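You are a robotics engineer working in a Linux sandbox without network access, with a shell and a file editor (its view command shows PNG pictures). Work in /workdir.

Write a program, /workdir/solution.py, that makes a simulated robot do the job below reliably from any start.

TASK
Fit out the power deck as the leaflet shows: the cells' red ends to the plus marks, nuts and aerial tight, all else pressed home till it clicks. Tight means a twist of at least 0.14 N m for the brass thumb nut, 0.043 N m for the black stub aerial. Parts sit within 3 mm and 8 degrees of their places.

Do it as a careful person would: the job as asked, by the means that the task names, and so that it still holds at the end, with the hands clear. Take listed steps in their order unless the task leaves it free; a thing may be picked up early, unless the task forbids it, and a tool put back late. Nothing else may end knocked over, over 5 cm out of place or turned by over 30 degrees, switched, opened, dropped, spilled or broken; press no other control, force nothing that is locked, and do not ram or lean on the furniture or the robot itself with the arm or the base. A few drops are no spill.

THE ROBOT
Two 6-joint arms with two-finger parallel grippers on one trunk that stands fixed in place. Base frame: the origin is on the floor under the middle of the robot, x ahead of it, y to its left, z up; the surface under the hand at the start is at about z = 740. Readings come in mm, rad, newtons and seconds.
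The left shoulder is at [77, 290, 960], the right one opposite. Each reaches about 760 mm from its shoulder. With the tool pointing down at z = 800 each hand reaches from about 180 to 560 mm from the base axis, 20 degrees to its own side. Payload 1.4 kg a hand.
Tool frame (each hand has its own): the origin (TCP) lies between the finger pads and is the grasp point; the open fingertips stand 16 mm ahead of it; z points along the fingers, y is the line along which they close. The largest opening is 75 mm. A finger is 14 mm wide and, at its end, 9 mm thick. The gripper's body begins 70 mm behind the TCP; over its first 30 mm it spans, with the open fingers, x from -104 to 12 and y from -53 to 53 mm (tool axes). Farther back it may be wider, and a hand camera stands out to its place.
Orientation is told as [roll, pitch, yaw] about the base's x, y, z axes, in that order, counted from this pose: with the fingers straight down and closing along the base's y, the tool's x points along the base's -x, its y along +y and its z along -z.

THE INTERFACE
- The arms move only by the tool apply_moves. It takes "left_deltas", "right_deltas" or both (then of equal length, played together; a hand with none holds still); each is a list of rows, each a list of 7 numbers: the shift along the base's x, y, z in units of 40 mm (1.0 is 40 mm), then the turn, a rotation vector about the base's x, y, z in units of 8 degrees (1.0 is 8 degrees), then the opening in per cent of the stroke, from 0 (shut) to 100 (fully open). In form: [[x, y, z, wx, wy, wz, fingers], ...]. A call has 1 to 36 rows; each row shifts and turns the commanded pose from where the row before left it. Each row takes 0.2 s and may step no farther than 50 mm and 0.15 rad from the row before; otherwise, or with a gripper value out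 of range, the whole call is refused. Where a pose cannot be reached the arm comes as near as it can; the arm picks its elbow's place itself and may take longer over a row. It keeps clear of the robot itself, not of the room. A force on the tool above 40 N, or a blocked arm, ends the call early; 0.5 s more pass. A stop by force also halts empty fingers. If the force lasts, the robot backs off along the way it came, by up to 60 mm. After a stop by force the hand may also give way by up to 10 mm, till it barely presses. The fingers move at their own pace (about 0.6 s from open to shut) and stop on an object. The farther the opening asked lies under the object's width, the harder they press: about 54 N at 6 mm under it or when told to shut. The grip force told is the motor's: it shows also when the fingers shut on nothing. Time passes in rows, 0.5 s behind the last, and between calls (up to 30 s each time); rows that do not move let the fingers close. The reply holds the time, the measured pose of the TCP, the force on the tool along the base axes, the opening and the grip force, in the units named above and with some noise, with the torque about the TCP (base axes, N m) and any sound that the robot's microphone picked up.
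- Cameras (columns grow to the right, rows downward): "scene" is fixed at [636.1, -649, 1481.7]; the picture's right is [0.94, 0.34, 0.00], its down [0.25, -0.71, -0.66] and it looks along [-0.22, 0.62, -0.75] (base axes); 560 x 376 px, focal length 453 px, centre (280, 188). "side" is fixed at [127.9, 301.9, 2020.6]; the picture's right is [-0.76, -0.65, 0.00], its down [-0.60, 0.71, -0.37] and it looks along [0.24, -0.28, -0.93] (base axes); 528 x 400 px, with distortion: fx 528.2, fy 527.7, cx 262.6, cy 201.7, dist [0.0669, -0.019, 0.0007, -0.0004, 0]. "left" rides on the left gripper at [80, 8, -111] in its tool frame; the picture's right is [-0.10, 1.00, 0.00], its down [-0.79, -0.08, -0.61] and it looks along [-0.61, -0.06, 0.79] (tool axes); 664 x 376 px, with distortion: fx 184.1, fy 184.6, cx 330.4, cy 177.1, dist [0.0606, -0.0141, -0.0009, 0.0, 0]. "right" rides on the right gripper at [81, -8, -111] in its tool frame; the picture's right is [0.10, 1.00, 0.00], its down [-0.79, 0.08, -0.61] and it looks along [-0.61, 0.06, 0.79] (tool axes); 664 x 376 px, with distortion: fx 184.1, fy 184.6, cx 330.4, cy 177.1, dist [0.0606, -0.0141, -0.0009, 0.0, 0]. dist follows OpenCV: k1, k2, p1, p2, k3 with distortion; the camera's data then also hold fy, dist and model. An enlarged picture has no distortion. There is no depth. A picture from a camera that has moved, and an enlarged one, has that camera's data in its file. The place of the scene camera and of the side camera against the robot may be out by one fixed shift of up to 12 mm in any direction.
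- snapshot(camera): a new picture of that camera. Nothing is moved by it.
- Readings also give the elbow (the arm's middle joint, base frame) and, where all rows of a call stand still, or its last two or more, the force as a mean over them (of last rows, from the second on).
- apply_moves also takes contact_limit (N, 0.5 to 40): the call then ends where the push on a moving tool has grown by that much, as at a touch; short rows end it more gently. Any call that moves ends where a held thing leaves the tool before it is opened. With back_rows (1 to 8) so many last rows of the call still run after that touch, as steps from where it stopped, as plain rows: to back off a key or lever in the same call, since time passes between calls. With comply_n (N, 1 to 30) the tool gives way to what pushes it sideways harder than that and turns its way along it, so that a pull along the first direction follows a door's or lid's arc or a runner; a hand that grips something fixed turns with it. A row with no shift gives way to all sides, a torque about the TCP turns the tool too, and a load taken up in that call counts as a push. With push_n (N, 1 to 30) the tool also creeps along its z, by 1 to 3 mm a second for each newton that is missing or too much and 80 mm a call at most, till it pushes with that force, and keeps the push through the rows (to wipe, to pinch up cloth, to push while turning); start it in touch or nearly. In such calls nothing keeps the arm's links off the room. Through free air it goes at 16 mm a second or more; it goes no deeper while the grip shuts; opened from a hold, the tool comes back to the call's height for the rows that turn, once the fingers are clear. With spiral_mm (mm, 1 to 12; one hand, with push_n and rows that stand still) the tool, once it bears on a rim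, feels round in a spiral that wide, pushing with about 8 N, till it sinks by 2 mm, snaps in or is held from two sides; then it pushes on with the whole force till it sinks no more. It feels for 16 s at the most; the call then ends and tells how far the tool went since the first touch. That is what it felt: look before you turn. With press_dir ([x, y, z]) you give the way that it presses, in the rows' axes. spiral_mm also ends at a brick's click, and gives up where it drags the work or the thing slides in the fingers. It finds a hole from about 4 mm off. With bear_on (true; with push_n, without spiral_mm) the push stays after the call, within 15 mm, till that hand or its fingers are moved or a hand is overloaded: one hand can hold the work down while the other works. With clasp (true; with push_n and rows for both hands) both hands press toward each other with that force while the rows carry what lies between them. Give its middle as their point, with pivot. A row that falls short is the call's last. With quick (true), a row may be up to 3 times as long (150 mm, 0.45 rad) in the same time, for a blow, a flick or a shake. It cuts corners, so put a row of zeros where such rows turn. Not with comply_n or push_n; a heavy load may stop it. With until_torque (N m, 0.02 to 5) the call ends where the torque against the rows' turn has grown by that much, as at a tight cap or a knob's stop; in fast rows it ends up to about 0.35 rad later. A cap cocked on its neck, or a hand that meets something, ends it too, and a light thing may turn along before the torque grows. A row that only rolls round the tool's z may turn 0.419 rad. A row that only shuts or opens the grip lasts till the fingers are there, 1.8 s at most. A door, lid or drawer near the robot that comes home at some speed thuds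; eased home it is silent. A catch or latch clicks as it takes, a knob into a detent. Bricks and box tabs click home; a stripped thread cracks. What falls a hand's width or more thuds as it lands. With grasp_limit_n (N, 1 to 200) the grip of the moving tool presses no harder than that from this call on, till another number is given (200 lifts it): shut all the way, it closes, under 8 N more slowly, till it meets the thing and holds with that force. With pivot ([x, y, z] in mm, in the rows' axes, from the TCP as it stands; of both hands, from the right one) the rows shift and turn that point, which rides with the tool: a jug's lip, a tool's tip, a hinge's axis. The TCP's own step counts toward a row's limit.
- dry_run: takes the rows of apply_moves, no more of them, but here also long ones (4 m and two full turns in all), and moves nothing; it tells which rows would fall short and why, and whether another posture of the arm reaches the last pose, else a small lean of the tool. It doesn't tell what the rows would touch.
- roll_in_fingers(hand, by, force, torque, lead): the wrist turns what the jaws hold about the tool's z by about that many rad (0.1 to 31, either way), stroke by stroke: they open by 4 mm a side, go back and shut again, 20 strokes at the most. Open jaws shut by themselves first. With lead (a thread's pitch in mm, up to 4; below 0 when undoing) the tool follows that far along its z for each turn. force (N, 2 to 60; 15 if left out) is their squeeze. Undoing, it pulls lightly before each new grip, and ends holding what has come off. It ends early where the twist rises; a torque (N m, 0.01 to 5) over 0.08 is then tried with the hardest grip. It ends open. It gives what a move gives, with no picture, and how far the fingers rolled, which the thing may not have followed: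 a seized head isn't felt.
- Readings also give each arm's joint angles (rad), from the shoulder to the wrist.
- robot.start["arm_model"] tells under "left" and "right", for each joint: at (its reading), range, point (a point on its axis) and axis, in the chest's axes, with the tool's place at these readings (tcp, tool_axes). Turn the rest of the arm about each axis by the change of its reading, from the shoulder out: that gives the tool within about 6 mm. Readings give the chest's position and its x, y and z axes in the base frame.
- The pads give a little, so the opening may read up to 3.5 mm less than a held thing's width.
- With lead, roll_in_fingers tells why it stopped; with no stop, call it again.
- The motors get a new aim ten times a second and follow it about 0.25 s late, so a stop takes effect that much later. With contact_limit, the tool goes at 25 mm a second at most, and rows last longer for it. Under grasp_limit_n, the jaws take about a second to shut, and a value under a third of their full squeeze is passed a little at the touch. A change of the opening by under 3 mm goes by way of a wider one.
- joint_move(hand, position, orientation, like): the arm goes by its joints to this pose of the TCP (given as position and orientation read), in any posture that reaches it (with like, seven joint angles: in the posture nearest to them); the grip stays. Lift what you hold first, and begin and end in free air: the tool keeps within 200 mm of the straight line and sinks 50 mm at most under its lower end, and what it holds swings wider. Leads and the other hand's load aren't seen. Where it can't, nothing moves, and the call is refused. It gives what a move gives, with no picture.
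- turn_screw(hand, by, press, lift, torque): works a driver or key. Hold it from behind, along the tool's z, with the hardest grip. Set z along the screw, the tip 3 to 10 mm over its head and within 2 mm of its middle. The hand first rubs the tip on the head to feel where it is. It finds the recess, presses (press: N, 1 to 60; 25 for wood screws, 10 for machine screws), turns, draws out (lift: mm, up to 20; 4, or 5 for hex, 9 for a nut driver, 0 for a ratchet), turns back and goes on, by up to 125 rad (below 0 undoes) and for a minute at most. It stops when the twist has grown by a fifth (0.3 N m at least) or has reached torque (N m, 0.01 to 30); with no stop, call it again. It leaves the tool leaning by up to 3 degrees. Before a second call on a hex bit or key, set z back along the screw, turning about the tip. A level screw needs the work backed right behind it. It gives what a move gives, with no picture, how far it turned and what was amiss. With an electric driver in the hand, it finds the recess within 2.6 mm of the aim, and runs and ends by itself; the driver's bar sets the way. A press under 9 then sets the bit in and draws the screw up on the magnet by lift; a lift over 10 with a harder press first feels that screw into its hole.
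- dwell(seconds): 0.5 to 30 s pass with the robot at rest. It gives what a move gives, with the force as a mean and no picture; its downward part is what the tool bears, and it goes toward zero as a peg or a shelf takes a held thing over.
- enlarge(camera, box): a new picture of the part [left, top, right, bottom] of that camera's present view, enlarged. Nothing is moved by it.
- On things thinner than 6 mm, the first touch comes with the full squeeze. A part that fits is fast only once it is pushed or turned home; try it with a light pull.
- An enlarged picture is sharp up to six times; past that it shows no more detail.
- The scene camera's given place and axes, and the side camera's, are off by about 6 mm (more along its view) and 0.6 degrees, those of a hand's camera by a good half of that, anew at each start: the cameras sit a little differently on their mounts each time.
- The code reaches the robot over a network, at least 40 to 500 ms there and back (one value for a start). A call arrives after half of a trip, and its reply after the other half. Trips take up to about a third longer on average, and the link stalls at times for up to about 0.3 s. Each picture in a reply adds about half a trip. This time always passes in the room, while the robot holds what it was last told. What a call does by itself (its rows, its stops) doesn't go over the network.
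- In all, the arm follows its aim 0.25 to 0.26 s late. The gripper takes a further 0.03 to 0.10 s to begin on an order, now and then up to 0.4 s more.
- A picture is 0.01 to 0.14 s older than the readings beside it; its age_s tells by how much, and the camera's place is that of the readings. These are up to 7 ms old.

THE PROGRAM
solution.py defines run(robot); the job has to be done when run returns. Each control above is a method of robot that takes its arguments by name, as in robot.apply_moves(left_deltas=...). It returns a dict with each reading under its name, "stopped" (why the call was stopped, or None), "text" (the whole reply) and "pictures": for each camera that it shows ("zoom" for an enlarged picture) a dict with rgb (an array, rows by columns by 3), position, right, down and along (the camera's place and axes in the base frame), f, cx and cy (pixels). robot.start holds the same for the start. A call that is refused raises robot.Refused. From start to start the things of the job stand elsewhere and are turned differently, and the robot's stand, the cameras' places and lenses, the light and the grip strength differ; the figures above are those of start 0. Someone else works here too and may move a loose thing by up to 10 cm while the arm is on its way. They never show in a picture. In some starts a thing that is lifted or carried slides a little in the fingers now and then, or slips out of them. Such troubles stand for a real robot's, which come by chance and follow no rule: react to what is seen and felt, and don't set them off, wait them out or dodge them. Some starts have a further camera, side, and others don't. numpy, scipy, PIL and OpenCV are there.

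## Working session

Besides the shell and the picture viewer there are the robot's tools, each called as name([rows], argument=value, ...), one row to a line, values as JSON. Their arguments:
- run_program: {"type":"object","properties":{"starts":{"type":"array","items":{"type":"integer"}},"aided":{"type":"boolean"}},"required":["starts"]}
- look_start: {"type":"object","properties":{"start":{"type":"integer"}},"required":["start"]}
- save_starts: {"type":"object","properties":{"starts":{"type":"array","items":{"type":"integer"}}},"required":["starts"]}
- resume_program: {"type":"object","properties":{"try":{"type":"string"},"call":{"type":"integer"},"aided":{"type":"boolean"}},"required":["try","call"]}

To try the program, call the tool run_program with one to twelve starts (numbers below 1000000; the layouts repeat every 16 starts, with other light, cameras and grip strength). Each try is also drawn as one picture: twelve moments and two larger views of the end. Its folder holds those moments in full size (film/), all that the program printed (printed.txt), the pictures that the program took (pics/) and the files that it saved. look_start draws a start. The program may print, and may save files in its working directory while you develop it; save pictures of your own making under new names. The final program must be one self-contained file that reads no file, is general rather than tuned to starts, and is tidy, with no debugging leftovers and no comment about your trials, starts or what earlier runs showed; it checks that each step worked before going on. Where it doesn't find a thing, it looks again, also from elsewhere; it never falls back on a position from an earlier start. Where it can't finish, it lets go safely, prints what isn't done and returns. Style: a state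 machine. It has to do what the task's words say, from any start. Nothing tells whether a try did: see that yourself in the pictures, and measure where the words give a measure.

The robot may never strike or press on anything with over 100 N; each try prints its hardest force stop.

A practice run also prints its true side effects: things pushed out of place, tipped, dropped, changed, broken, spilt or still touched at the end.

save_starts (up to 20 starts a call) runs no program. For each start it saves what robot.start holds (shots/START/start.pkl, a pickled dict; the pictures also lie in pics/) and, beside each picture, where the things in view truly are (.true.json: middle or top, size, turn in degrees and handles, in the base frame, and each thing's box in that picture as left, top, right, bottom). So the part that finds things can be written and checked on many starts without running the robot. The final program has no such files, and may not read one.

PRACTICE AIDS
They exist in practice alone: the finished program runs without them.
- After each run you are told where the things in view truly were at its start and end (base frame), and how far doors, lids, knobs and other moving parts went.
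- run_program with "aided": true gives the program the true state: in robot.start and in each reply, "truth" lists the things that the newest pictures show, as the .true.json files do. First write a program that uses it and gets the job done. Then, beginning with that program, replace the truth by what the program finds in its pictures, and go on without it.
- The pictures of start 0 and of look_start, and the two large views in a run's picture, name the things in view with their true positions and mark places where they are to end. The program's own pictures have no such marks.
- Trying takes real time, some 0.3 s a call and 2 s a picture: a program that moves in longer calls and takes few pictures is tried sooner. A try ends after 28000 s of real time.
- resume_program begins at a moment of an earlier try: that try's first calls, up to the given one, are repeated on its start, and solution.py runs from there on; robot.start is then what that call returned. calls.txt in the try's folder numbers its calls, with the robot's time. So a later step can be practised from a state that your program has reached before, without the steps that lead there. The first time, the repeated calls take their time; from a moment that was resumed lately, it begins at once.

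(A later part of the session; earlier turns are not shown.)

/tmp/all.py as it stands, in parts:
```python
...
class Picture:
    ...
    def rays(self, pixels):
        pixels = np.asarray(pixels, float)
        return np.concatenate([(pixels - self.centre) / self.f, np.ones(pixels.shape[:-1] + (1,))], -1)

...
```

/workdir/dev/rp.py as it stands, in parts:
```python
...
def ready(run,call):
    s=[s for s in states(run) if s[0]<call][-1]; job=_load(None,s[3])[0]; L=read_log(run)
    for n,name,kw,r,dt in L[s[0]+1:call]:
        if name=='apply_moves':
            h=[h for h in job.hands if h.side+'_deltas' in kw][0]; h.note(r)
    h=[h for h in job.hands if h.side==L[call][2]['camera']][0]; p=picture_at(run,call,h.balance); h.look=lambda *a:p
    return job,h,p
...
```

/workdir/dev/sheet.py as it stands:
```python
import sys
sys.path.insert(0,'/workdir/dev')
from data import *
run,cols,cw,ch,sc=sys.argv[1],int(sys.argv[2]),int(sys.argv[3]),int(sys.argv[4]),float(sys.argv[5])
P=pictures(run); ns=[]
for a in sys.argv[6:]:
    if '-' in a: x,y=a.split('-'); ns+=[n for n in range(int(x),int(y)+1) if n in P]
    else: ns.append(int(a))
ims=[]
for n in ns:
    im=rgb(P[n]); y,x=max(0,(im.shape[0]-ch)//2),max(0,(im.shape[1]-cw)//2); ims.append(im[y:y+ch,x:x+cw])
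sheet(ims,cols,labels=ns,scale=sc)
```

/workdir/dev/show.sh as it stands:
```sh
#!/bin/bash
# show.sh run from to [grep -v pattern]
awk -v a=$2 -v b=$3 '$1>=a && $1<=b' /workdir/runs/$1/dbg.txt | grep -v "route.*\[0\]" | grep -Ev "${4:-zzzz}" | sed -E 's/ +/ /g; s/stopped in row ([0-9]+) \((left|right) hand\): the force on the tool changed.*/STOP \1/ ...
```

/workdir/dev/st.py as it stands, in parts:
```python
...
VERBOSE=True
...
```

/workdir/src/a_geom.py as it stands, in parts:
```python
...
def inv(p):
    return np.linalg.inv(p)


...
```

```bash
cd /workdir; W=230 dev/show.sh 025_start506 192 345 'route|sight' | head -90; python3 dev/sheet.py 025_start506 3 664 376 0.6 195 198 201 204 207 210 311 314 317
```

```text
192 result thumb nut 0.64 [ 0. -0.33 0.13] [ 1.1 -0.74 -0.05] True
193 board 0.92 1415 [ 0.42 0.49 0.33 -0.07 0.04 -0.01] [0.54 0.69]
193 == choose t 460.4 cpu 84
195 observe left [ 29.78 -119.66 0.08] [('thumb nut', 0.67)]
195 plan thumb nut right tilt 0.0 cost 0.37 seat [98. 0. 9.7] width 22.2 [ 0. -0. 28.] 0.3 rank None up [-0.14 0.07 0.99] 
198 close 0.0 0.08 [15.94 -7.46 7.67 0.79 1.08 -2.07] lowest 7.76
198 == choose t 480.3 cpu 88
201 observe right [ 31.35 -119.2 0.72] [('thumb nut', 0.92)]
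201 plan thumb nut right tilt 0.0 cost 1.27 seat [98. 0. 9.7] width 22.2 [ 0. -0. 28.] 0.3 rank None up [-0. -0. 1.] 
204 close 0.06 0.4 [20.49 5.3 6.13 -1.88 1.25 0.69] lowest 5.97
204 rivals [np.float64(0.03)]
204 == choose t 506.9 cpu 94
207 observe right [ 30.25 -119.98 0.09] [('thumb nut', 0.93)]
207 plan thumb nut left tilt 0.0 cost 2.38 seat [98. 0. 9.7] width 22.2 [-0. 0. 28.] 0.3 rank None up [ 0. -0. 1.] 
210 close 0.05 0.39 [15.73 20.14 4.79 -0.78 2.24 -0.04] lowest 4.6
210 rivals [np.float64(0.03)]
210 == choose t 533.2 cpu 100
213 observe left [ 30.39 -119.45 0.08] [('thumb nut', 0.51)]
215 observe left [ 30. -85. -9.] [('thumb nut', 0.55)]
217 observe left [ 31.3 -119.82 0.67] [('thumb nut', 0.47)]
219 observe left [ 15. -15. -9.] [('thumb nut', 0.2)]
221 observe left [ 31.19 -121.32 0.88] [('thumb nut', 0.48)]
223 observe left [ 5. -15. -9.] [('thumb nut', 0.16)]
225 observe left [ 31.31 -120.95 0.75] [('thumb nut', 0.47)]
227 observe left [-150. -100. -9.] [('cell', 1.0), ('receiver', 0.87)]
230 observe right [235. -5. -9.] [('red fuse', 0.98), ('relay', 0.94), ('driver', 0.75)]
232 observe right [ 300. -110. -9.] [('red fuse', 0.97), ('charger', 0.97)]
234 observe right [175. 165. -9.] [('cell', 0.99), ('clamp', 0.98), ('aerial', 0.91), ('blue fuse', 0.86), ('arming link', 0.84), ('driver', 0.82)]
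237 observe left [-180. 165. -9.] []
239 observe left [-325. -90. -9.] []
241 observe left [-325. 80. -9.] []
243 observe left [ 5. 315. -9.] [('clamp', 0.99), ('aerial', 0.88)]
246 observe right [405. 160. -9.] [('blue fuse', 0.91), ('arming link', 0.79)]
248 observe right [445. 25. -9.] [('relay', 0.98)]
251 observe left [-210. 365. -9.] []
253 observe left [-375. 260. -9.] []
256 observe right [245. 385. -9.] []
259 observe left [-490. 50. -9.] []
259 == choose t 679.9 cpu 155
261 observe left [ 31.47 -119.14 0.77] [('thumb nut', 0.22)]
263 observe left [ 30. -85. -9.] [('thumb nut', 0.5)]
265 observe left [ 31.48 -119.98 0.7 ] [('thumb nut', 0.46)]
267 observe left [ 20. -10. -9.] [('red fuse', 0.98)]
269 observe left [ 10. -15. -9.] []
271 observe left [ 10. -15. -9.] []
273 observe left [-150. -105. -9.] [('cell', 0.99), ('receiver', 0.97)]
276 observe right [200. 105. -9.] [('cell', 0.98), ('driver', 0.91), ('driver', 0.9), ('blue fuse', 0.85)]
278 observe right [320. -65. -9.] [('charger', 0.94), ('red fuse', 0.89), ('relay', 0.39), ('relay', 0.37), ('relay', 0.3)]
280 observe right [ 10. 200. -9.] []
283 observe left [-230. 120. -9.] []
286 observe right [345. 95. -9.] [('relay', 0.9), ('blue fuse', 0.79)]
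289 observe left [-395. -60. -9.] []
291 observe left [-215. 305. -9.] []
294 observe right [ 415. -125. -9.] [('charger', 1.0)]
296 observe right [185. 315. -9.] [('clamp', 0.96), ('aerial', 0.9)]
298 observe right [350. 275. -9.] [('arming link', 0.93)]
301 observe left [-450. 80. -9.] []
303 observe left [-335. -130. -9.] []
306 observe right [485. 30. -9.] [('relay', 0.96)]
309 observe left [-175. 45. -9.] []
309 == choose t 816.7 cpu 202
311 observe left [ 31.23 -119.34 0.71] [('thumb nut', 0.53)]
311 plan thumb nut right tilt 0.0 cost 3.42 seat [98. 0. 9.7] width 22.2 [ 0. -0. 28.] 0.3 rank None up [-0.16 -0.03 0.99] 
314 close 0.01 0.16 [ 21.92 -17.14 9.64 2.5 2.47 -5.9 ] lowest 9.89
314 rivals [np.float64(0.01)]
314 == choose t 837.1 cpu 209
317 observe right [ 31.31 -119.43 0.77] [('thumb nut', 0.65)]
317 plan thumb nut left tilt 0.0 cost 3.94 seat [98. 0. 9.7] width 22.2 [-0. 0. 28.] 0.3 rank None up [0. 0. 1.] 
320 close 0.08 0.54 [18.31 19.24 7.21 0.25 2.4 -0.41] lowest 7.03
320 rivals [np.float64(0.07)]
320 == choose t 866.1 cpu 218
323 observe left [ 30.19 -119.34 0.09] [('thumb nut', 0.52)]
323 plan thumb nut left tilt 0.0 cost 5.11 seat [98. 0. 9.7] width 22.2 [ 0. -0. 28.] 0.3 rank None up [-0.15 -0.05 0.99] 
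326 close 0.0 0.0 [ 0.74 8.74 -0.81 -0.93 0.02 -0.57] lowest -0.89
326 == choose t 897.5 cpu 224
329 observe right [ 31.21 -119.31 0.75] [('thumb nut', 0.45)]
329 plan thumb nut right tilt 0.0 cost 4.48 seat [98. 0. 9.7] width 22.2 [-0. 0. 28.] 0.3 rank None up [ 0. -0. 1.] 
332 close 0.04 0.36 [ 18.78 -18.44 7.99 -0.98 1.57 -4.04] lowest 7.88
332 rivals [np.float64(0.02)]
332 == choose t 924.0 cpu 231
335 observe right [ 30.08 -119.29 0.12] [('thumb nut', 0.46)]
335 plan thumb nut right tilt 0.0 cost 5.3 seat [98. 0. 9.7] width 22.2 [ 0. -0. 28.] 0.3 rank None up [ 0. -0. 1.] 
338 close 0.03 0.27 [ 21.61 -10.29 5.98 1.06 0.92 0.6 ] lowest 5.87
338 rivals [np.float64(0.05)]
338 == choose t 952.2 cpu 237
341 observe right [ 30.14 -119.9 0.07] [('thumb nut', 0.45)]
341 plan thumb nut left tilt 22.5 cost 5.71 seat None width 22.2 [-9.67 -0. 26.97] 0.3 rank 0 up [0. 0. 1.] 
344 close 0.64 0.79 [-0.61 -0.54 -3.64 -0.64 -1.92 -3.28] lowest -3.78
344 rivals [np.float64(0.27)]
```

View /workdir/pics/m.png

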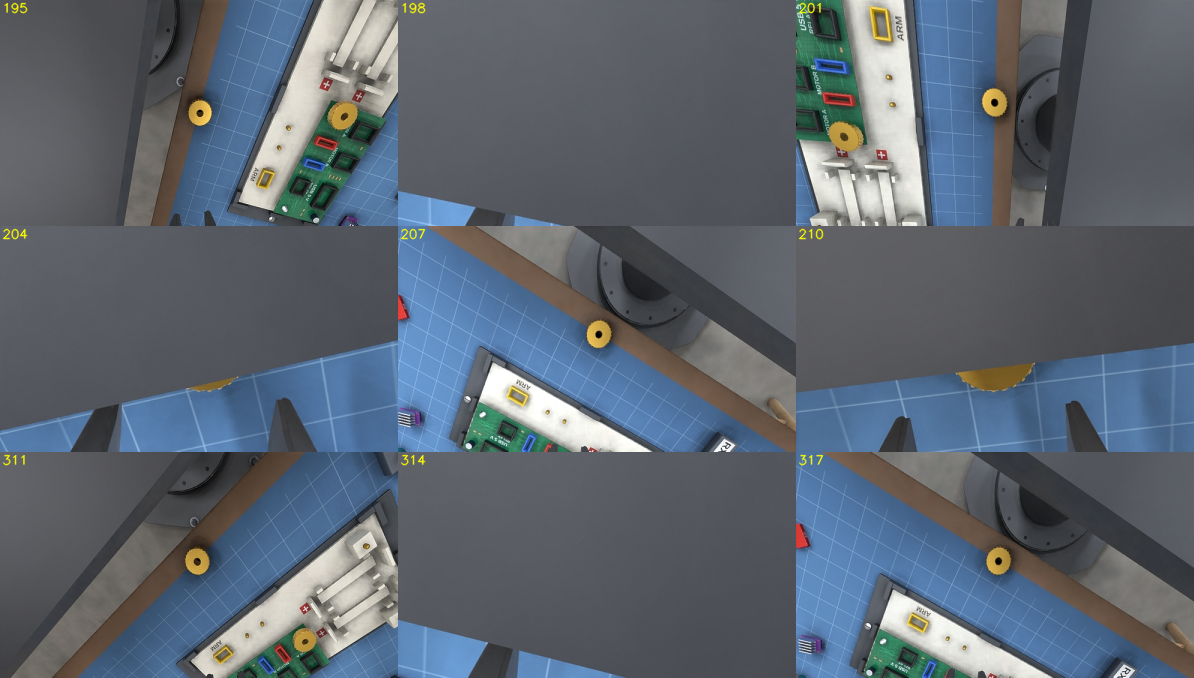

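```bash
cd /workdir; cat dev/rp.py; cat > /tmp/b.py <<'EOF'
exec(open('/workdir/dev/rp.py').read().split("if __name__")[0]); VERBOSE=False
run='025_start506'
rows=[]
for call in (198,204,210,314,320,332,338):
    job,h,p=ready(run,call)
    cam=inv(h.model.foot)@h.camera
    g=p.rgb; blue=(g[...,2]-g[...,0]>35)|(g[...,0]-g[...,2]>35)
    pts=[]
    for x in (20,150,300,500,640):
        ys=np.flatnonzero(blue[:,x])
        if len(ys)>5 and ys[0]>0: pts.append((x,ys[0]))
    for px in pts:
        r=cam[:3,:3]@p.rays(px); n=np.array([r[2],-r[0]])/np.hypot(r[0],r[2]); rows.append((*n,n@cam[[0,2],3]))
    print(call,h.side,cam[:3,3],h.kinematics.foot,pts,[round(float(cam[0,3]+(cam[:3,:3]@p.rays(px))[0]/(cam[:3,:3]@p.rays(px))[2]*(845-cam[2,3])),1) for px in pts])
A=np.array(rows); print(np.linalg.lstsq(A[:,:2],A[:,2],rcond=None)[:2])
EOF
OPENBLAS_NUM_THREADS=1 python3 /tmp/b.py
```

```text
# replay an observation: rp.py run:call ... -> pics/m.png
exec(open('/workdir/dev/st.py').read()); import os
def read_log(run,L={}):
    if run not in L:
        L[run]=[]
        with open(f'/workdir/runs/{run}/log.pkl','rb') as f:
            while True:
                try: L[run].append(pickle.load(f))
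                except EOFError: break
    return L[run]
def ready(run,call):
    s=[s for s in states(run) if s[0]<call][-1]; job=_load(None,s[3])[0]; L=read_log(run)
    for n,name,kw,r,dt in L[s[0]+1:call]:
        if name=='apply_moves':
            h=[h for h in job.hands if h.side+'_deltas' in kw][0]; h.note(r)
    h=[h for h in job.hands if h.side==L[call][2]['camera']][0]; p=picture_at(run,call,h.balance); h.look=lambda *a:p
    return job,h,p
if __name__=='__main__':
    ims=[]
    for a in sys.argv[1:]:
        run,call=a.split(':'); job,h,p=ready(run,int(call)); b=job.bench
        v=b.view(h,None,0); post=[(k,q) for k,q in job.postures if b.loose_count(k)]
        ms=[Match(v,t) for t in v.candidates(post)]
        for m in ms: m.rate(v.explained); print('  ',m.thing.kind.name,apply(inv(b.deck),m.thing.middle).round(),'score %.2f agree %.2f like %.2f q %.2f'%(m.fit.score,m.agreement,m.likeness,m.thing.quality),m.fit.count,'support %.0f'%m.fit.support)
        ims.append(overlay(p,[(m.thing.kind.shape,m.fit.pose) for m in ms if m.thing.quality>.3],None,1))
        ims[-1][v.mat&(np.indices(v.mat.shape).sum(0)%8==0)]=255
    cv2.imwrite('/workdir/pics/m.png',np.vstack([np.hstack((ims+[ims[0]*0])[i:i+2]) for i in range(0,len(ims),2)])[:,:,::-1])
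198 right [112.61 -32.83 911.14] [  59.9 -300.2    0. ] [(20, np.int64(322))] [165.3]
204 right [123.15 -20.85 915.04] [  59.9 -300.2    0. ] [(20, np.int64(337)), (150, np.int64(307)), (300, np.int64(273)), (500, np.int64(227)), (640, np.int64(195))] [161.5, 161.4, 161.4, 161.4, 161.4]
210 left [120.49 -27.15 915.76] [ 59.9 299.8   0. ] [(20, np.int64(275)), (150, np.int64(259)), (300, np.int64(240)), (500, np.int64(215)), (640, np.int64(198))] [156.3, 156.2, 156.0, 155.8, 155.7]
314 right [114.23 -33.46 912.62] [  59.9 -300.2    0. ] [(20, np.int64(284)), (300, np.int64(355))] [163.8, 163.9]
320 left [118.97 -40.15 914.7 ] [ 59.9 299.8   0. ] [(20, np.int64(246)), (150, np.int64(251)), (300, np.int64(255)), (500, np.int64(262)), (640, np.int64(266))] [156.7, 156.6, 156.5, 156.4, 156.2]
332 right [121.08 -38.   912.59] [  59.9 -300.2    0. ] [(20, np.int64(307)), (300, np.int64(294)), (500, np.int64(284)), (640, np.int64(278))] [161.6, 161.7, 161.7, 161.8]
338 right [122.52 -63.29 914.24] [  59.9 -300.2    0. ] [(20, np.int64(191)), (150, np.int64(225)), (300, np.int64(264)), (640, np.int64(352))] [160.8, 160.8, 160.9, 161.0]
(array([141.41, 877.15]), array([66.63]))
```

```bash
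cd /workdir; W=230 dev/show.sh 025_start412 850 906 'route|sight' | head -40; W=230 dev/show.sh 025_start412 1080 1126 'route|sight' | head -30;  python3 dev/sheet.py 025_start412 3 664 376 0.6 852 854 856 858 904 1085 1087 1089 1125
```

```text
850 == choose t 1887.5 cpu 469
852 observe left [190.14 -0.06 -6.81] [('blue fuse', 0.6), ('clamp', 0.55)]
852 plan blue fuse left tilt 41.25 cost 3.6 seat [ -4. -16. 1.7] width 18.9 [-4.53 -0. 26.3 ] 0.3 rank None up [-1. 0. 0.] 
854 close 0.51 0.92 [-0.31 -0.64 -0.04 -0.26 0.09 0.45] lowest 0.22
854 rivals [np.float64(0.45), np.float64(0.35), np.float64(0.45)]
854 == choose t 1904.4 cpu 483
856 observe left [189.99 0.95 -6.07] [('blue fuse', 0.5), ('clamp', 0.4)]
858 observe left [190. 0. -9.] []
860 observe left [ 55. -10. -9.] []
862 observe left [50. 0. -9.] []
864 observe left [50. 0. -9.] []
866 observe left [ 190. -215. -9.] []
868 observe left [375. 25. -9.] [('arming link', 0.82)]
870 observe left [ 35. -185. -9.] []
872 observe left [120. 270. -9.] [('aerial', 0.91), ('relay', 0.88)]
875 observe right [ 375. -210. -9.] []
878 observe left [-90. 195. -9.] []
880 observe left [-140. 30. -9.] [('red fuse', 1.0)]
882 observe left [ -80. -115. -9.] [('red fuse', 0.92), ('receiver', 0.65)]
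884 observe left [-100. 0. -9.] [('red fuse', 1.0), ('receiver', 0.67)]
887 observe right [ 330. -310. -9.] []
890 observe left [-85. 385. -9.] []
892 observe left [-330. 230. -9.] []
894 observe left [-325. 130. -9.] []
896 observe left [-300. 380. -9.] []
896 == choose t 2024.5 cpu 532
898 observe left [190. 0. -9.] [('blue fuse', 0.36), ('clamp', 0.35)]
900 observe left [ 80. -70. -9.] []
902 observe left [55. 0. -9.] [('blue fuse', 1.0)]
902 == choose t 2042.9 cpu 541
904 observe left [189.83 0.06 -5.97] [('blue fuse', 0.57), ('clamp', 0.37)]
904 plan blue fuse left tilt 41.25 cost 3.6 seat [ -4. -16. 1.7] width 18.9 [-4.53 -0. 26.3 ] 0.3 rank None up [-1. 0. -0.] 
906 close 0.53 0.93 [-0.06 -1.48 -0.73 -0.77 0.33 -1.34] lowest 0.05
906 rivals [np.float64(0.38), np.float64(0.41), np.float64(0.51)]
1080 push 51.56 [ 0. -2.3 26.1] [ 1.04 0. -10.74] 0.0
1080 pushed True 1.76 [ 0. -2.3 26.1]
1083 result relay 0.98 [-0.06 0.41 2.08] [-2.23 -1.71 0.72] True
1083 == choose t 2303.0 cpu 616
1085 observe left [180. 240. -9.] [('aerial', 0.87), ('receiver', 0.34)]
1087 observe left [363.39 136.47 0.17] [('receiver', 0.38), ('receiver', 0.33)]
1089 observe left [350.96 58.35 0.96] [('arming link', 0.88), ('receiver', 0.36), ('receiver', 0.33)]
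1092 observe right [360.54 -55.92 0.28] [('arming link', 0.87), ('receiver', 0.34)]
1095 observe left [ 50. 160. -9.] [('aerial', 0.91), ('clamp', 0.4)]
1097 observe left [50. 10. -9.] [('receiver', 0.5)]
1099 observe left [ 70.84 147.2 10.44] [('aerial', 0.9), ('clamp', 0.46)]
1101 observe left [35. 10. -9.] [('receiver', 0.31)]
1103 observe left [35. 10. -9.] [('receiver', 0.4)]
1105 observe left [ 66.55 118.16 11.74] [('aerial', 0.92), ('clamp', 0.57)]
1107 observe left [-35. 415. -9.] []
1109 observe left [-160. 285. -9.] []
1111 observe left [-160. 140. -9.] []
1113 observe left [ 215. -185. -9.] [('receiver', 0.34)]
1115 observe left [-155. 10. -9.] [('receiver', 0.31)]
1117 observe left [ 50. -180. -9.] []
1120 observe right [ 390. -195. -9.] []
1123 observe left [-110. 10. -9.] [('receiver', 0.69)]
1123 == choose t 2491.9 cpu 738
1125 observe left [ -55.76 -103.78 2.18] [('receiver', 0.73)]
1125 plan receiver left tilt 7.5 cost 0.73 seat [ 30. -33. 0.] width 35.7 [-1.11 0. 22.43] 0.3 rank None up [0. 0. 1.] 
```

View /workdir/pics/m.png

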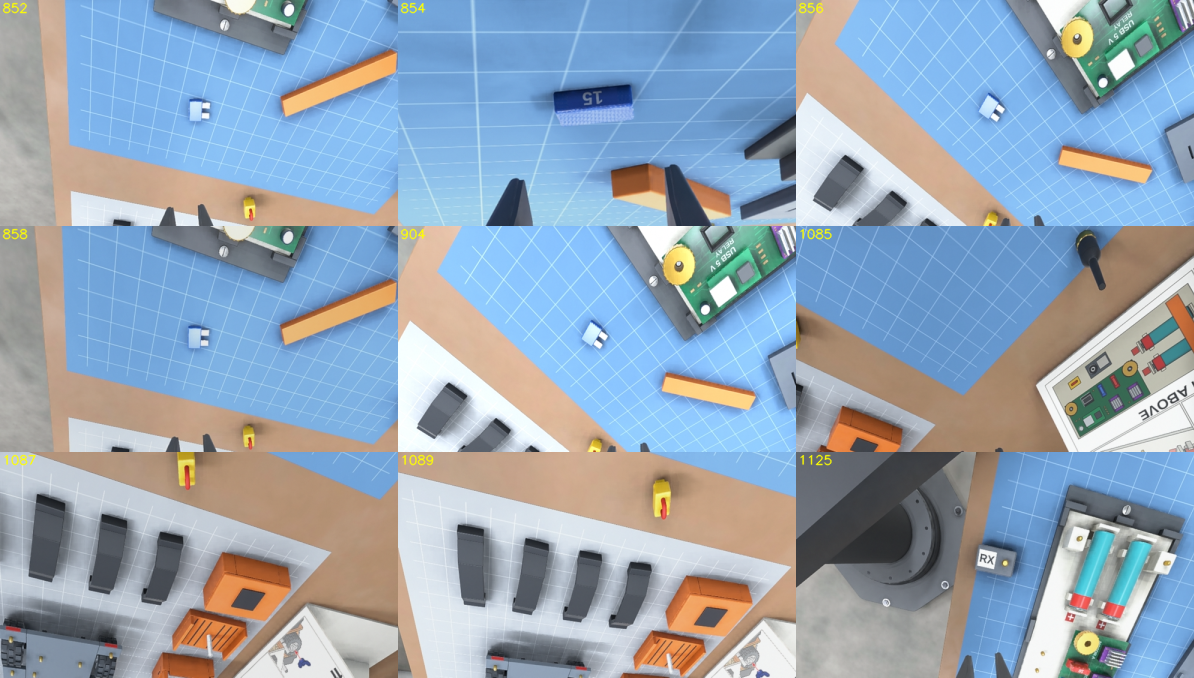

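```bash
cd /workdir; cat dev/tr.py; python3 dev/tr.py 025_start447 400 860 clamp | cut -c1-200 | head -50; W=200 dev/show.sh 025_start447 405 680 'route|sight|  push|held|align' | head -80
```

```text
import sys; sys.path.insert(0,'/workdir/dev')
from data import *
cs=calls(sys.argv[1]); last={}
for n,name,kw,r,dt in cs[int(sys.argv[2]):int(sys.argv[3])+1]:
    if name!='enlarge' and n: continue
    tr=r.get('truth') or []; tr=tr['things'] if isinstance(tr,dict) else tr
    s=' ; '.join('%s %s y%.0f t%s z%s'%(t['name'].split()[-1][:5],[round(x) for x in t['centre']],t['yaw'],t.get('tilt'),[round(x) for x in t['foot_top_z']]) for t in tr if any(w in t['name'] for w in sys.argv[4:]))
    if s!=last and s: print(n,s.replace(', ',' ')); last=s
404 clamp [363 -296 745] y-6 t0 z[740 751]
422 clamp [369 -226 748] y14 t90 z[740 756]
437 clamp [382 -251 748] y18 t90 z[740 756]
450 clamp [382 -226 748] y20 t90 z[740 756]
463 clamp [380 -226 748] y20 t90 z[740 756]
475 clamp [503 -200 774] y-6 t44 z[753 795]
484 clamp [513 -200 748] y2 t90 z[740 756]
498 clamp [528 -221 748] y13 t90 z[740 756]
512 clamp [551 -201 748] y-8 t90 z[740 756]
525 clamp [562 -185 748] y-8 t90 z[740 756]
539 clamp [497 -206 775] y-8 t51 z[746 803]
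546 clamp [521 -204 745] y-166 t180 z[740 751]
559 clamp [331 77 798] y90 t180 z[792 803]
561 clamp [330 78 789] y90 t180 z[783 794]
566 clamp [330 78 784] y90 t180 z[778 789]
568 clamp [329 78 787] y90 t180 z[782 793]
570 clamp [331 77 788] y90 t179 z[781 794]
576 clamp [330 77 784] y90 t179 z[778 789]
578 clamp [329 77 789] y90 t180 z[783 794]
581 clamp [331 78 790] y90 t179 z[784 796]
588 clamp [330 78 784] y90 t179 z[778 789]
590 clamp [329 77 787] y90 t179 z[781 793]
593 clamp [331 77 789] y90 t179 z[782 795]
597 clamp [331 77 789] y90 t179 z[783 795]
602 clamp [331 78 784] y90 t179 z[778 790]
604 clamp [331 78 788] y90 t179 z[782 793]
606 clamp [332 77 788] y90 t179 z[782 795]
613 clamp [331 77 784] y90 t179 z[778 789]
615 clamp [330 77 787] y90 t180 z[782 793]
619 clamp [331 79 790] y90 t179 z[784 796]
622 clamp [331 78 789] y90 t179 z[783 795]
625 clamp [332 79 790] y90 t179 z[784 796]
631 clamp [331 78 784] y90 t179 z[778 789]
633 clamp [331 77 788] y90 t179 z[782 794]
636 clamp [333 78 791] y90 t179 z[784 797]
642 clamp [332 78 784] y90 t179 z[778 790]
644 clamp [330 78 788] y90 t180 z[783 794]
646 clamp [328 76 789] y90 t179 z[783 796]
650 clamp [330 79 791] y90 t179 z[785 797]
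653 clamp [329 77 789] y90 t179 z[783 795]
660 clamp [328 76 784] y89 t179 z[778 789]
662 clamp [328 76 788] y90 t179 z[782 794]
664 clamp [514 -201 766] y-152 t179 z[760 772]
673 clamp [515 -203 745] y-152 t180 z[740 751]
688 clamp [333 78 801] y-90 t180 z[795 807]
692 clamp [330 78 789] y-90 t179 z[783 795]
702 clamp [334 80 784] y-90 t180 z[778 789]
704 clamp [335 78 789] y-90 t179 z[782 795]
708 clamp [330 76 787] y-90 t178 z[780 794]
712 clamp [331 77 788] y-90 t179 z[781 794]
407 observe right [285.34 33.86 -1.51] [('relay', 1.0), ('clamp', 0.94), ('charger', 0.66)]
407 plan clamp right tilt 0.0 cost 0.18 seat [-88. 0. 23.3] width 16.0 [ 0. 0. 19.8] 0.3 rank None up [0.16 0.01 0.99] 
409 close 0.96 1.0 [-0.73 -0.9 -0.88 0.13 8.54 0.04] lowest 0.54
416 pick miss [-0.22 -0.8 -0.08] touch False False gap 14.9 [-1.02 -0.03 0.57]
418 DROP clamp [ 0.2 0.5 0.84 817.84]
419 TROUBLE Slip('dropped on purpose')
422 observe right [240. 25. -9.] [('clamp', 1.0), ('charger', 0.91)]
422 == choose t 1019.5 cpu 152
424 observe right [215.02 39.38 -0.34] [('clamp', 1.0), ('charger', 0.9)]
424 plan clamp right tilt 30.0 cost 6.92 seat None width 47.88 [-14.23 -22.4 22.95] 0.3 rank 0 up [ 1. 0. -0.] rough
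426 close 0.81 0.99 [ 1.24 -0.01 -0.6 0.81 -2.27 0. ] lowest -0.13
433 pick miss [ 0.39 -1.11 0.25] touch False False gap 0.2 [0.11 0.33 0.2 ]
435 == choose t 1050.3 cpu 161
437 observe right [215.15 40.28 -0.84] [('clamp', 0.86), ('relay', 0.86), ('charger', 0.84)]
437 plan clamp right tilt 30.0 cost 7.72 seat None width 45.65 [-14.16 22.24 22.91] 0.3 rank 0 up [ 1. -0. 0.] rough
439 close 0.79 0.93 [ 2.73 0.88 -0.78 1.58 -2.33 1.36] lowest -1.4
446 pick miss [-0.61 0.7 -0.12] touch False False gap 0.0 [-0.67 0.09 0.33]
448 == choose t 1073.7 cpu 166
450 observe right [239.11 54.59 -1.65] [('clamp', 0.99), ('charger', 0.74), ('arming link', 0.7)]
450 plan clamp right tilt 15.0 cost 7.92 seat None width 45.51 [16.63 22.57 17.58] 0.3 rank 0 up [1. 0. 0.] rough
452 close 0.83 0.95 [-1.01 -2.47 3.43 0.34 -0.16 0.25] lowest 3.79
459 pick miss [ 2.11 0.21 -5.59] touch False True gap 57.4 [ 1.2 -0.1 -0.1]
461 == choose t 1101.2 cpu 175
463 observe right [217.48 51.02 3.02] [('clamp', 0.93), ('charger', 0.76)]
463 plan clamp right tilt 15.0 cost 8.16 seat None width 11.52 [-0.54 5.17 13.27] 0.3 rank 0 up [ 1. -0. 0.] rough
465 close 0.9 1.0 [ 1.1 -1.39 -2.71 -0.59 -0.35 -0.87] lowest 0.52
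472 pick miss [ 0.31 0.29 -0.32] touch False False gap 9.9 [ 1.08 0.09 -0.31]
479 down -0.22
482 == choose t 1138.6 cpu 182
484 observe right [189.34 174.35 7.7 ] [('clamp', 1.0), ('red fuse', 0.97), ('aerial', 0.91), ('arming link', 0.85), ('charger', 0.83), ('relay', 0.46)]
484 plan clamp right tilt 30.0 cost 10.89 seat None width 47.82 [-14.22 -22.1 22.95] 0.3 rank 0 up [ 1. -0. -0.] rough
486 close 0.93 1.0 [ 1.01 -1.32 -0.3 -0.18 -2.69 -0.3 ] lowest -0.54
494 pick miss [ 0.63 -0.81 -0.37] touch False False gap 0.0 [-1.25 -0.26 0.81]
496 == choose t 1166.6 cpu 189
498 observe right [190.46 184.3 -1.07] [('clamp', 1.0), ('aerial', 0.91)]
498 plan clamp right tilt 45.0 cost 11.32 seat None width 41.74 [-10.35 24.09 26.86] 0.3 rank 0 up [ 1. 0. -0.] rough
500 close 0.67 0.99 [ 0.16 -0.17 0.83 0.57 -2.16 0.65] lowest 0.68
500 rivals [np.float64(0.15), np.float64(0.66), np.float64(0.15), np.float64(0.43)]
508 pick miss [0.28 0.4 0.16] touch False False gap 0.0 [-1.13 0.04 0.74]
510 == choose t 1197.6 cpu 200
512 observe right [210.37 198.26 -0.14] [('clamp', 1.0), ('red fuse', 0.97), ('aerial', 0.83), ('arming link', 0.8)]
512 plan clamp right tilt 45.0 cost 12.01 seat None width 40.58 [-10.46 25.32 26.97] 0.3 rank 0 up [ 1. 0. -0.] rough
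514 close 0.6 1.0 [ 1.15 -0.5 0.08 -0.09 -2.47 -0.15] lowest 0.86
514 rivals [np.float64(0.1), np.float64(0.6), np.float64(0.13)]
521 pick miss [-2.28 0.24 0.52] touch False False gap 0.2 [-0.2 0.03 0.59]
523 == choose t 1226.6 cpu 210
525 observe right [191.57 222.86 0.18] [('clamp', 1.0), ('aerial', 0.75)]
525 plan clamp right tilt 15.0 cost 12.78 seat None width 16.78 [-1.76 4.67 13.59] 0.3 rank 0 up [ 1. -0. 0.] rough
528 close 0.73 0.92 [ 0.41 1.94 -2.84 -0.06 -0.67 -0.51] lowest -1.33
528 rivals [np.float64(0.16), np.float64(0.73), np.float64(0.15), np.float64(0.42)]
536 pick miss [0.25 0.01 0.99] touch False False gap 10.0 [ 1.69 0.52 -0.03]
541 down 9.96
544 == choose t 1276.8 cpu 221
546 observe right [193.93 172.31 17.28] [('clamp', 1.0), ('arming link', 0.78), ('aerial', 0.48)]
546 plan clamp right tilt 0.0 cost 0.13 seat [-88. 0. 23.3] width 16.0 [ 0. 0. 19.8] 0.3 rank None up [-0. 0. 1.] 
548 close 0.92 1.0 [-0.74 1.15 -0.56 0.08 -0.04 0.33] lowest -0.15
556 pick miss [-0.04 0.3 0.62] touch False False gap 14.5 [ 0.2 -0.33 0.2 ]
565 at [-0.16 -0.65 6.09] [-0.46 0.22 0.05] F [2.9 2.7 8.2] lag [ 0.32 -0.32 -3.99]
566 gauge [-0.37 -0.9 5.73] 5.8 [2.9 2.7 8.2]
568 pull 1.25 [ 0. 0.4 -1.5] [ 0.01 -0.14 1.78] 0
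575 at [ 0.15 -0.74 5.58] [0. 0.32 0.13] F [ 4.1 1.5 10.2] lag [ 1.02 0.03 -5.73]
578 pull 0.47 [-0.6 -0.4 -0.3] [0.3 0.16 1.8 ] 0
587 at [-0.31 -0.81 5.67] [-0.6 0.32 0.2 ] F [ 1.9 1.2 11.8] lag [ 1.67 -0.52 -6.47]
590 pull 0.95 [ 2.2 2.7 -0.7] [ 0.42 -0.24 1.76] 0
601 at [-0.02 -0.1 4.98] [-0.16 0.17 0.26] F [ 1.1 -0.6 8.2] lag [ 0.71 -0.38 -2.99]
604 pull 0.33 [-0.5 -0.2 -1.1] [-0.01 0.26 2.17] 0
612 at [0.75 0.25 4.83] [-0.07 0.19 -0.06] F [ 2.2 -0.1 10.3] lag [ 1.05 0.46 -6.87]
615 pull 0.39 [-0.7 -0.5 -0.3] [ 1.02 -0.12 1.63] 0
630 at [-0.11 0.16 5.53] [-0.5 0.28 -0.13] F [1.2 1.5 8.6] lag [ 2.08 -1.17 -5.42]
633 pull 0.37 [ 0.5 0.1 -1.7] [ 0.63 -0.33 1.25] 0
641 at [-0.18 0.85 5.46] [ 0.04 0.08 -0.17] F [4.6 2.2 8.1] lag [ 1.22 -0.37 -4.67]
644 pull 0.32 [ 0.6 0.7 -0.3] [0.72 0.07 0.97] 0
659 at [ 0.66 -3.3 4.95] [-0.5 0.49 -0.07] F [ 1.5 1.2 12.3] lag [ 1.01 -0.24 -7.7 ]
662 pull -0.33 [-1.3 -3. -0.6] [-0.28 0.04 1.72] 0
662 replan tilt 3.4 cost 0.08 None False
668 down -0.9
671 == choose t 1448.0 cpu 253
673 observe right [190.71 184.74 -4.37] [('clamp', 1.0)]
673 plan clamp right tilt 15.0 cost 1.63 seat [-88. 0. 23.3] width 16.0 [-1.37 0. 19.12] 0.3 rank None up [-0. 0. 1.] 
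675 close 0.73 1.0 [-0.72 0.95 -0.82 0.16 0.09 0.29] lowest -0.47
```

```bash
cd /workdir; python3 dev/sheet.py 025_start447 4 664 376 0.45 420-426 437-439 450-452 463-465 484-486 546-575
```

```text
(no output)
```

View /workdir/pics/m.png

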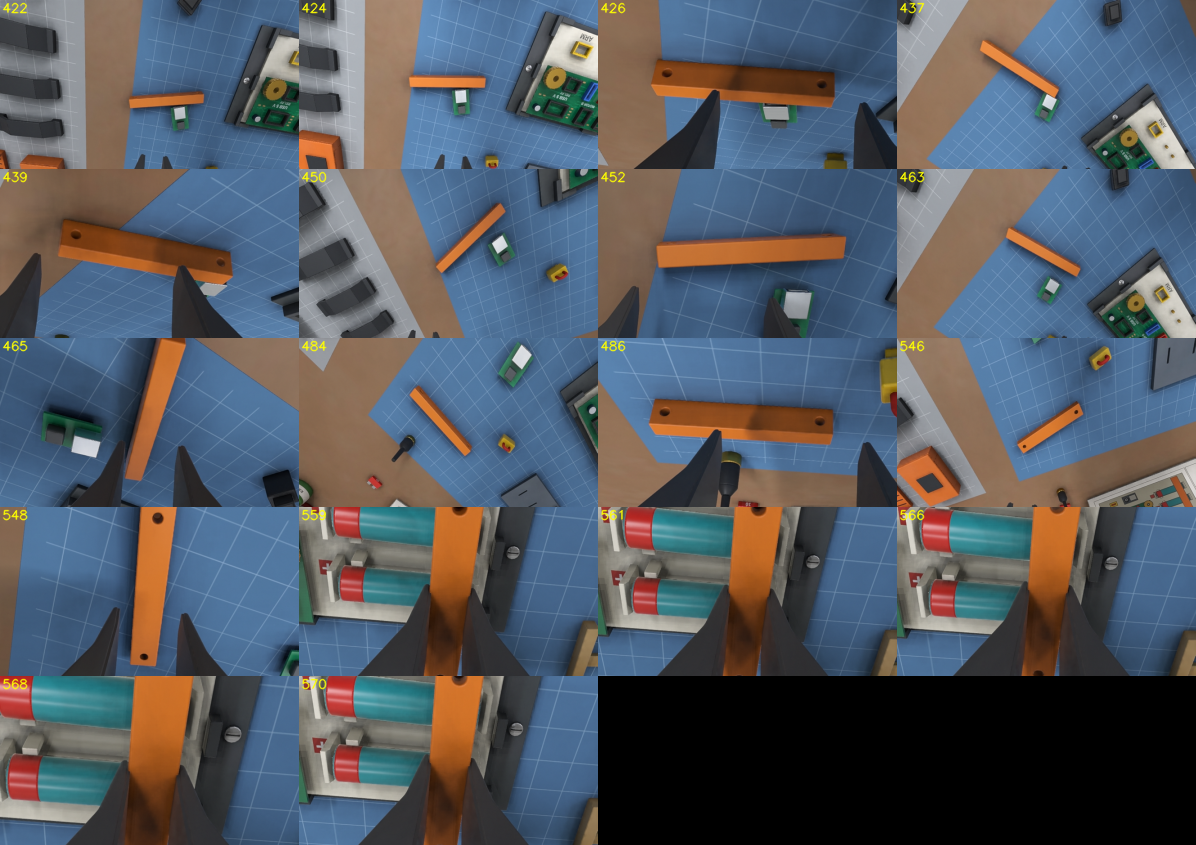

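```bash
cd /workdir; python3 dev/tr.py 025_start447 1180 1275 receiver | cut -c1-200 | head -50; W=200 dev/show.sh 025_start447 1183 1270 'route|sight|  push|held|align' | head -70; python3 dev/sheet.py 025_start447 4 664 376 0.45 1203-1266
```

```text
1183 recei [490 241 750] y31 t0 z[740 761]
1201 recei [445 146 749] y90 t167 z[734 763]
1227 recei [430 -172 771] y175 t110 z[757 785]
1236 recei [429 -170 751] y177 t90 z[740 762]
1183 result relay 0.97 [0.1 0.26 0.78] [-0.73 0.07 0.14] True
1183 == choose t 2329.9 cpu 474
1185 observe left [-251.07 159.89 1.49] [('receiver', 0.92)]
1185 plan receiver left tilt 7.5 cost 1.56 seat [ 30. -33. 0.] width 35.7 [-1.11 0. 22.43] 0.3 rank None up [ 0. -0. 1.] 
1187 close 0.88 0.94 [-2.52 1.14 3.36 0.77 -1.04 -0.14] lowest 3.08
1195 pick miss [-0.78 -0.45 -0.34] touch False False gap 34.5 [-0.97 -0.12 1.04]
1197 DROP receiver [ -0.12 -0.67 0.73 796.07]
1198 TROUBLE Slip('dropped on purpose')
1201 observe left [-205. 130. -9.] [('receiver', 0.96), ('receiver', 0.33)]
1201 == choose t 2364.1 cpu 488
1203 observe left [-156.88 113.25 2.32] [('receiver', 0.98)]
1203 plan receiver right tilt 135.0 cost 14.08 seat None width 35.7 [-1.51 0. 8.49] 0.3 rank 1 up [ 0.18 0. -0.98] 
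1206 close 0.59 0.97 [-0.71 -2.31 -1.32 2.37 2.58 0.69] lowest -1.61
1206 rivals [np.float64(0.2), np.float64(0.2), np.float64(0.18)]
1206 == choose t 2406.0 cpu 510
1209 observe left [-157.47 114.71 -0.87] [('receiver', 0.89)]
1209 plan receiver right tilt 135.0 cost 14.08 seat None width 35.7 [-1.51 0. 8.49] 0.3 rank 1 up [ 0.18 0. -0.98] 
1212 close 0.65 0.96 [-0.79 -0.68 -0.87 2.42 2.45 0.7 ] lowest -1.15
1212 rivals [np.float64(0.22), np.float64(0.15), np.float64(0.25)]
1224 pick miss [ 1.76 -0.73 1.96] touch True True gap 34.8 [1.01 1.24 0.08]
1231 down 1.66
1234 == choose t 2479.2 cpu 524
1236 observe right [165.44 99.21 4.02] [('receiver', 0.88)]
1236 plan receiver left tilt 33.75 cost 6.43 seat None width 35.7 [-7.72 -0. 21.57] 0.3 rank 0 up [0.05 0.99 0.12] 
1239 close 0.21 0.58 [ 2.4 -4.74 -3.65 2.45 -5.31 16.97] lowest -3.64
1239 rivals [np.float64(0.38), np.float64(0.67), np.float64(0.33), np.float64(0.41), np.float64(0.21), np.float64(0.22)]
1239 plan receiver right tilt 37.5 cost 7.08 seat None width 35.7 [-8.17 -0. 20.74] 0.3 rank 0 up [0. 1. 0.] 
1242 close 0.33 0.71 [ 0.07 -1.39 -0.31 1.02 0.18 0.66] lowest -0.21
1242 rivals [np.float64(0.65), np.float64(0.67), np.float64(0.5)]
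1242 plan receiver left tilt 41.25 cost 6.7 seat None width 35.7 [-8.6 -0. 19.89] 0.3 rank 0 up [0. 1. 0.] 
1245 close 0.21 0.6 [ 1.62 -2.35 -2.93 8.7 -1.67 17.43] lowest -3.36
1245 rivals [np.float64(0.35), np.float64(0.66), np.float64(0.3)]
1245 plan receiver right tilt 37.5 cost 7.08 seat None width 35.7 [-8.17 -0. 20.74] 0.3 rank 0 up [0. 1. 0.] 
1248 close 0.31 0.71 [ 0. 0.1 -2.49 -6.04 0.05 0.41] lowest -1.9
1248 rivals [np.float64(0.69), np.float64(0.62), np.float64(0.48)]
1248 plan receiver right tilt 75.0 cost 8.18 seat None width 35.7 [12.71 0. 12.7 ] 0.3 rank 0 up [-0. 1. -0.] 
1250 close 0.11 0.65 [-2.28 22.66 6.23 -1.26 0.58 -4.44] lowest 5.74
1250 rivals [np.float64(0.72), np.float64(0.13), np.float64(0.58)]
1250 plan receiver left tilt 41.25 cost 6.7 seat None width 35.7 [-8.6 -0. 19.89] 0.3 rank 0 up [-0. 1. -0.] 
1253 close 0.2 0.59 [ 0.95 -3.85 -2.74 8.31 -1.65 17.03] lowest -3.2
1253 rivals [np.float64(0.35), np.float64(0.65), np.float64(0.3)]
1253 plan receiver right tilt 37.5 cost 7.08 seat None width 35.7 [-8.17 -0. 20.74] 0.3 rank 0 up [0. 1. 0.] 
1256 close 0.3 0.69 [ 0.46 -0.1 -2.25 -5.98 -0.02 0.73] lowest -1.65
1256 rivals [np.float64(0.65), np.float64(0.62), np.float64(0.28)]
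1256 plan receiver right tilt 75.0 cost 8.21 seat None width 35.7 [12.71 0. 12.7 ] 0.3 rank 0 up [-0. 1. -0.] 
1258 close 0.13 0.67 [16.09 7.95 0.68 -0.14 -6.03 -3.96] lowest 0.73
1258 rivals [np.float64(0.73), np.float64(0.15), np.float64(0.58)]
1258 plan receiver left tilt 41.25 cost 6.7 seat None width 35.7 [-8.6 -0. 19.89] 0.3 rank 0 up [-0. 1. -0.] 
1261 close 0.2 0.6 [-0.5 -0.09 0.3 -0.38 0.21 -0.71] lowest 0.15
1261 rivals [np.float64(0.35), np.float64(0.61), np.float64(0.28)]
1261 plan receiver right tilt 37.5 cost 7.08 seat None width 35.7 [-8.17 -0. 20.74] 0.3 rank 0 up [0. 1. 0.] 
1264 close 0.33 0.71 [ 0.41 -0.44 -2.23 -5.57 -0.01 0.51] lowest -1.67
1264 rivals [np.float64(0.65), np.float64(0.67), np.float64(0.48)]
1264 plan receiver left tilt 41.25 cost 6.7 seat None width 35.7 [-8.6 -0. 19.89] 0.3 rank 0 up [-0. 1. -0.] 
1267 close 0.25 0.62 [ 0.46 8.51 1.25 3.42 0.41 -3.06] lowest 1.22
1267 rivals [np.float64(0.36), np.float64(0.73), np.float64(0.32)]
1267 GIVE UP many tries
1267 == choose t 2690.2 cpu 600
1270 observe right [165. 100. -9.] [('receiver', 0.84), ('arming link', 0.76)]
1270 == choose t 2708.2 cpu 605
```

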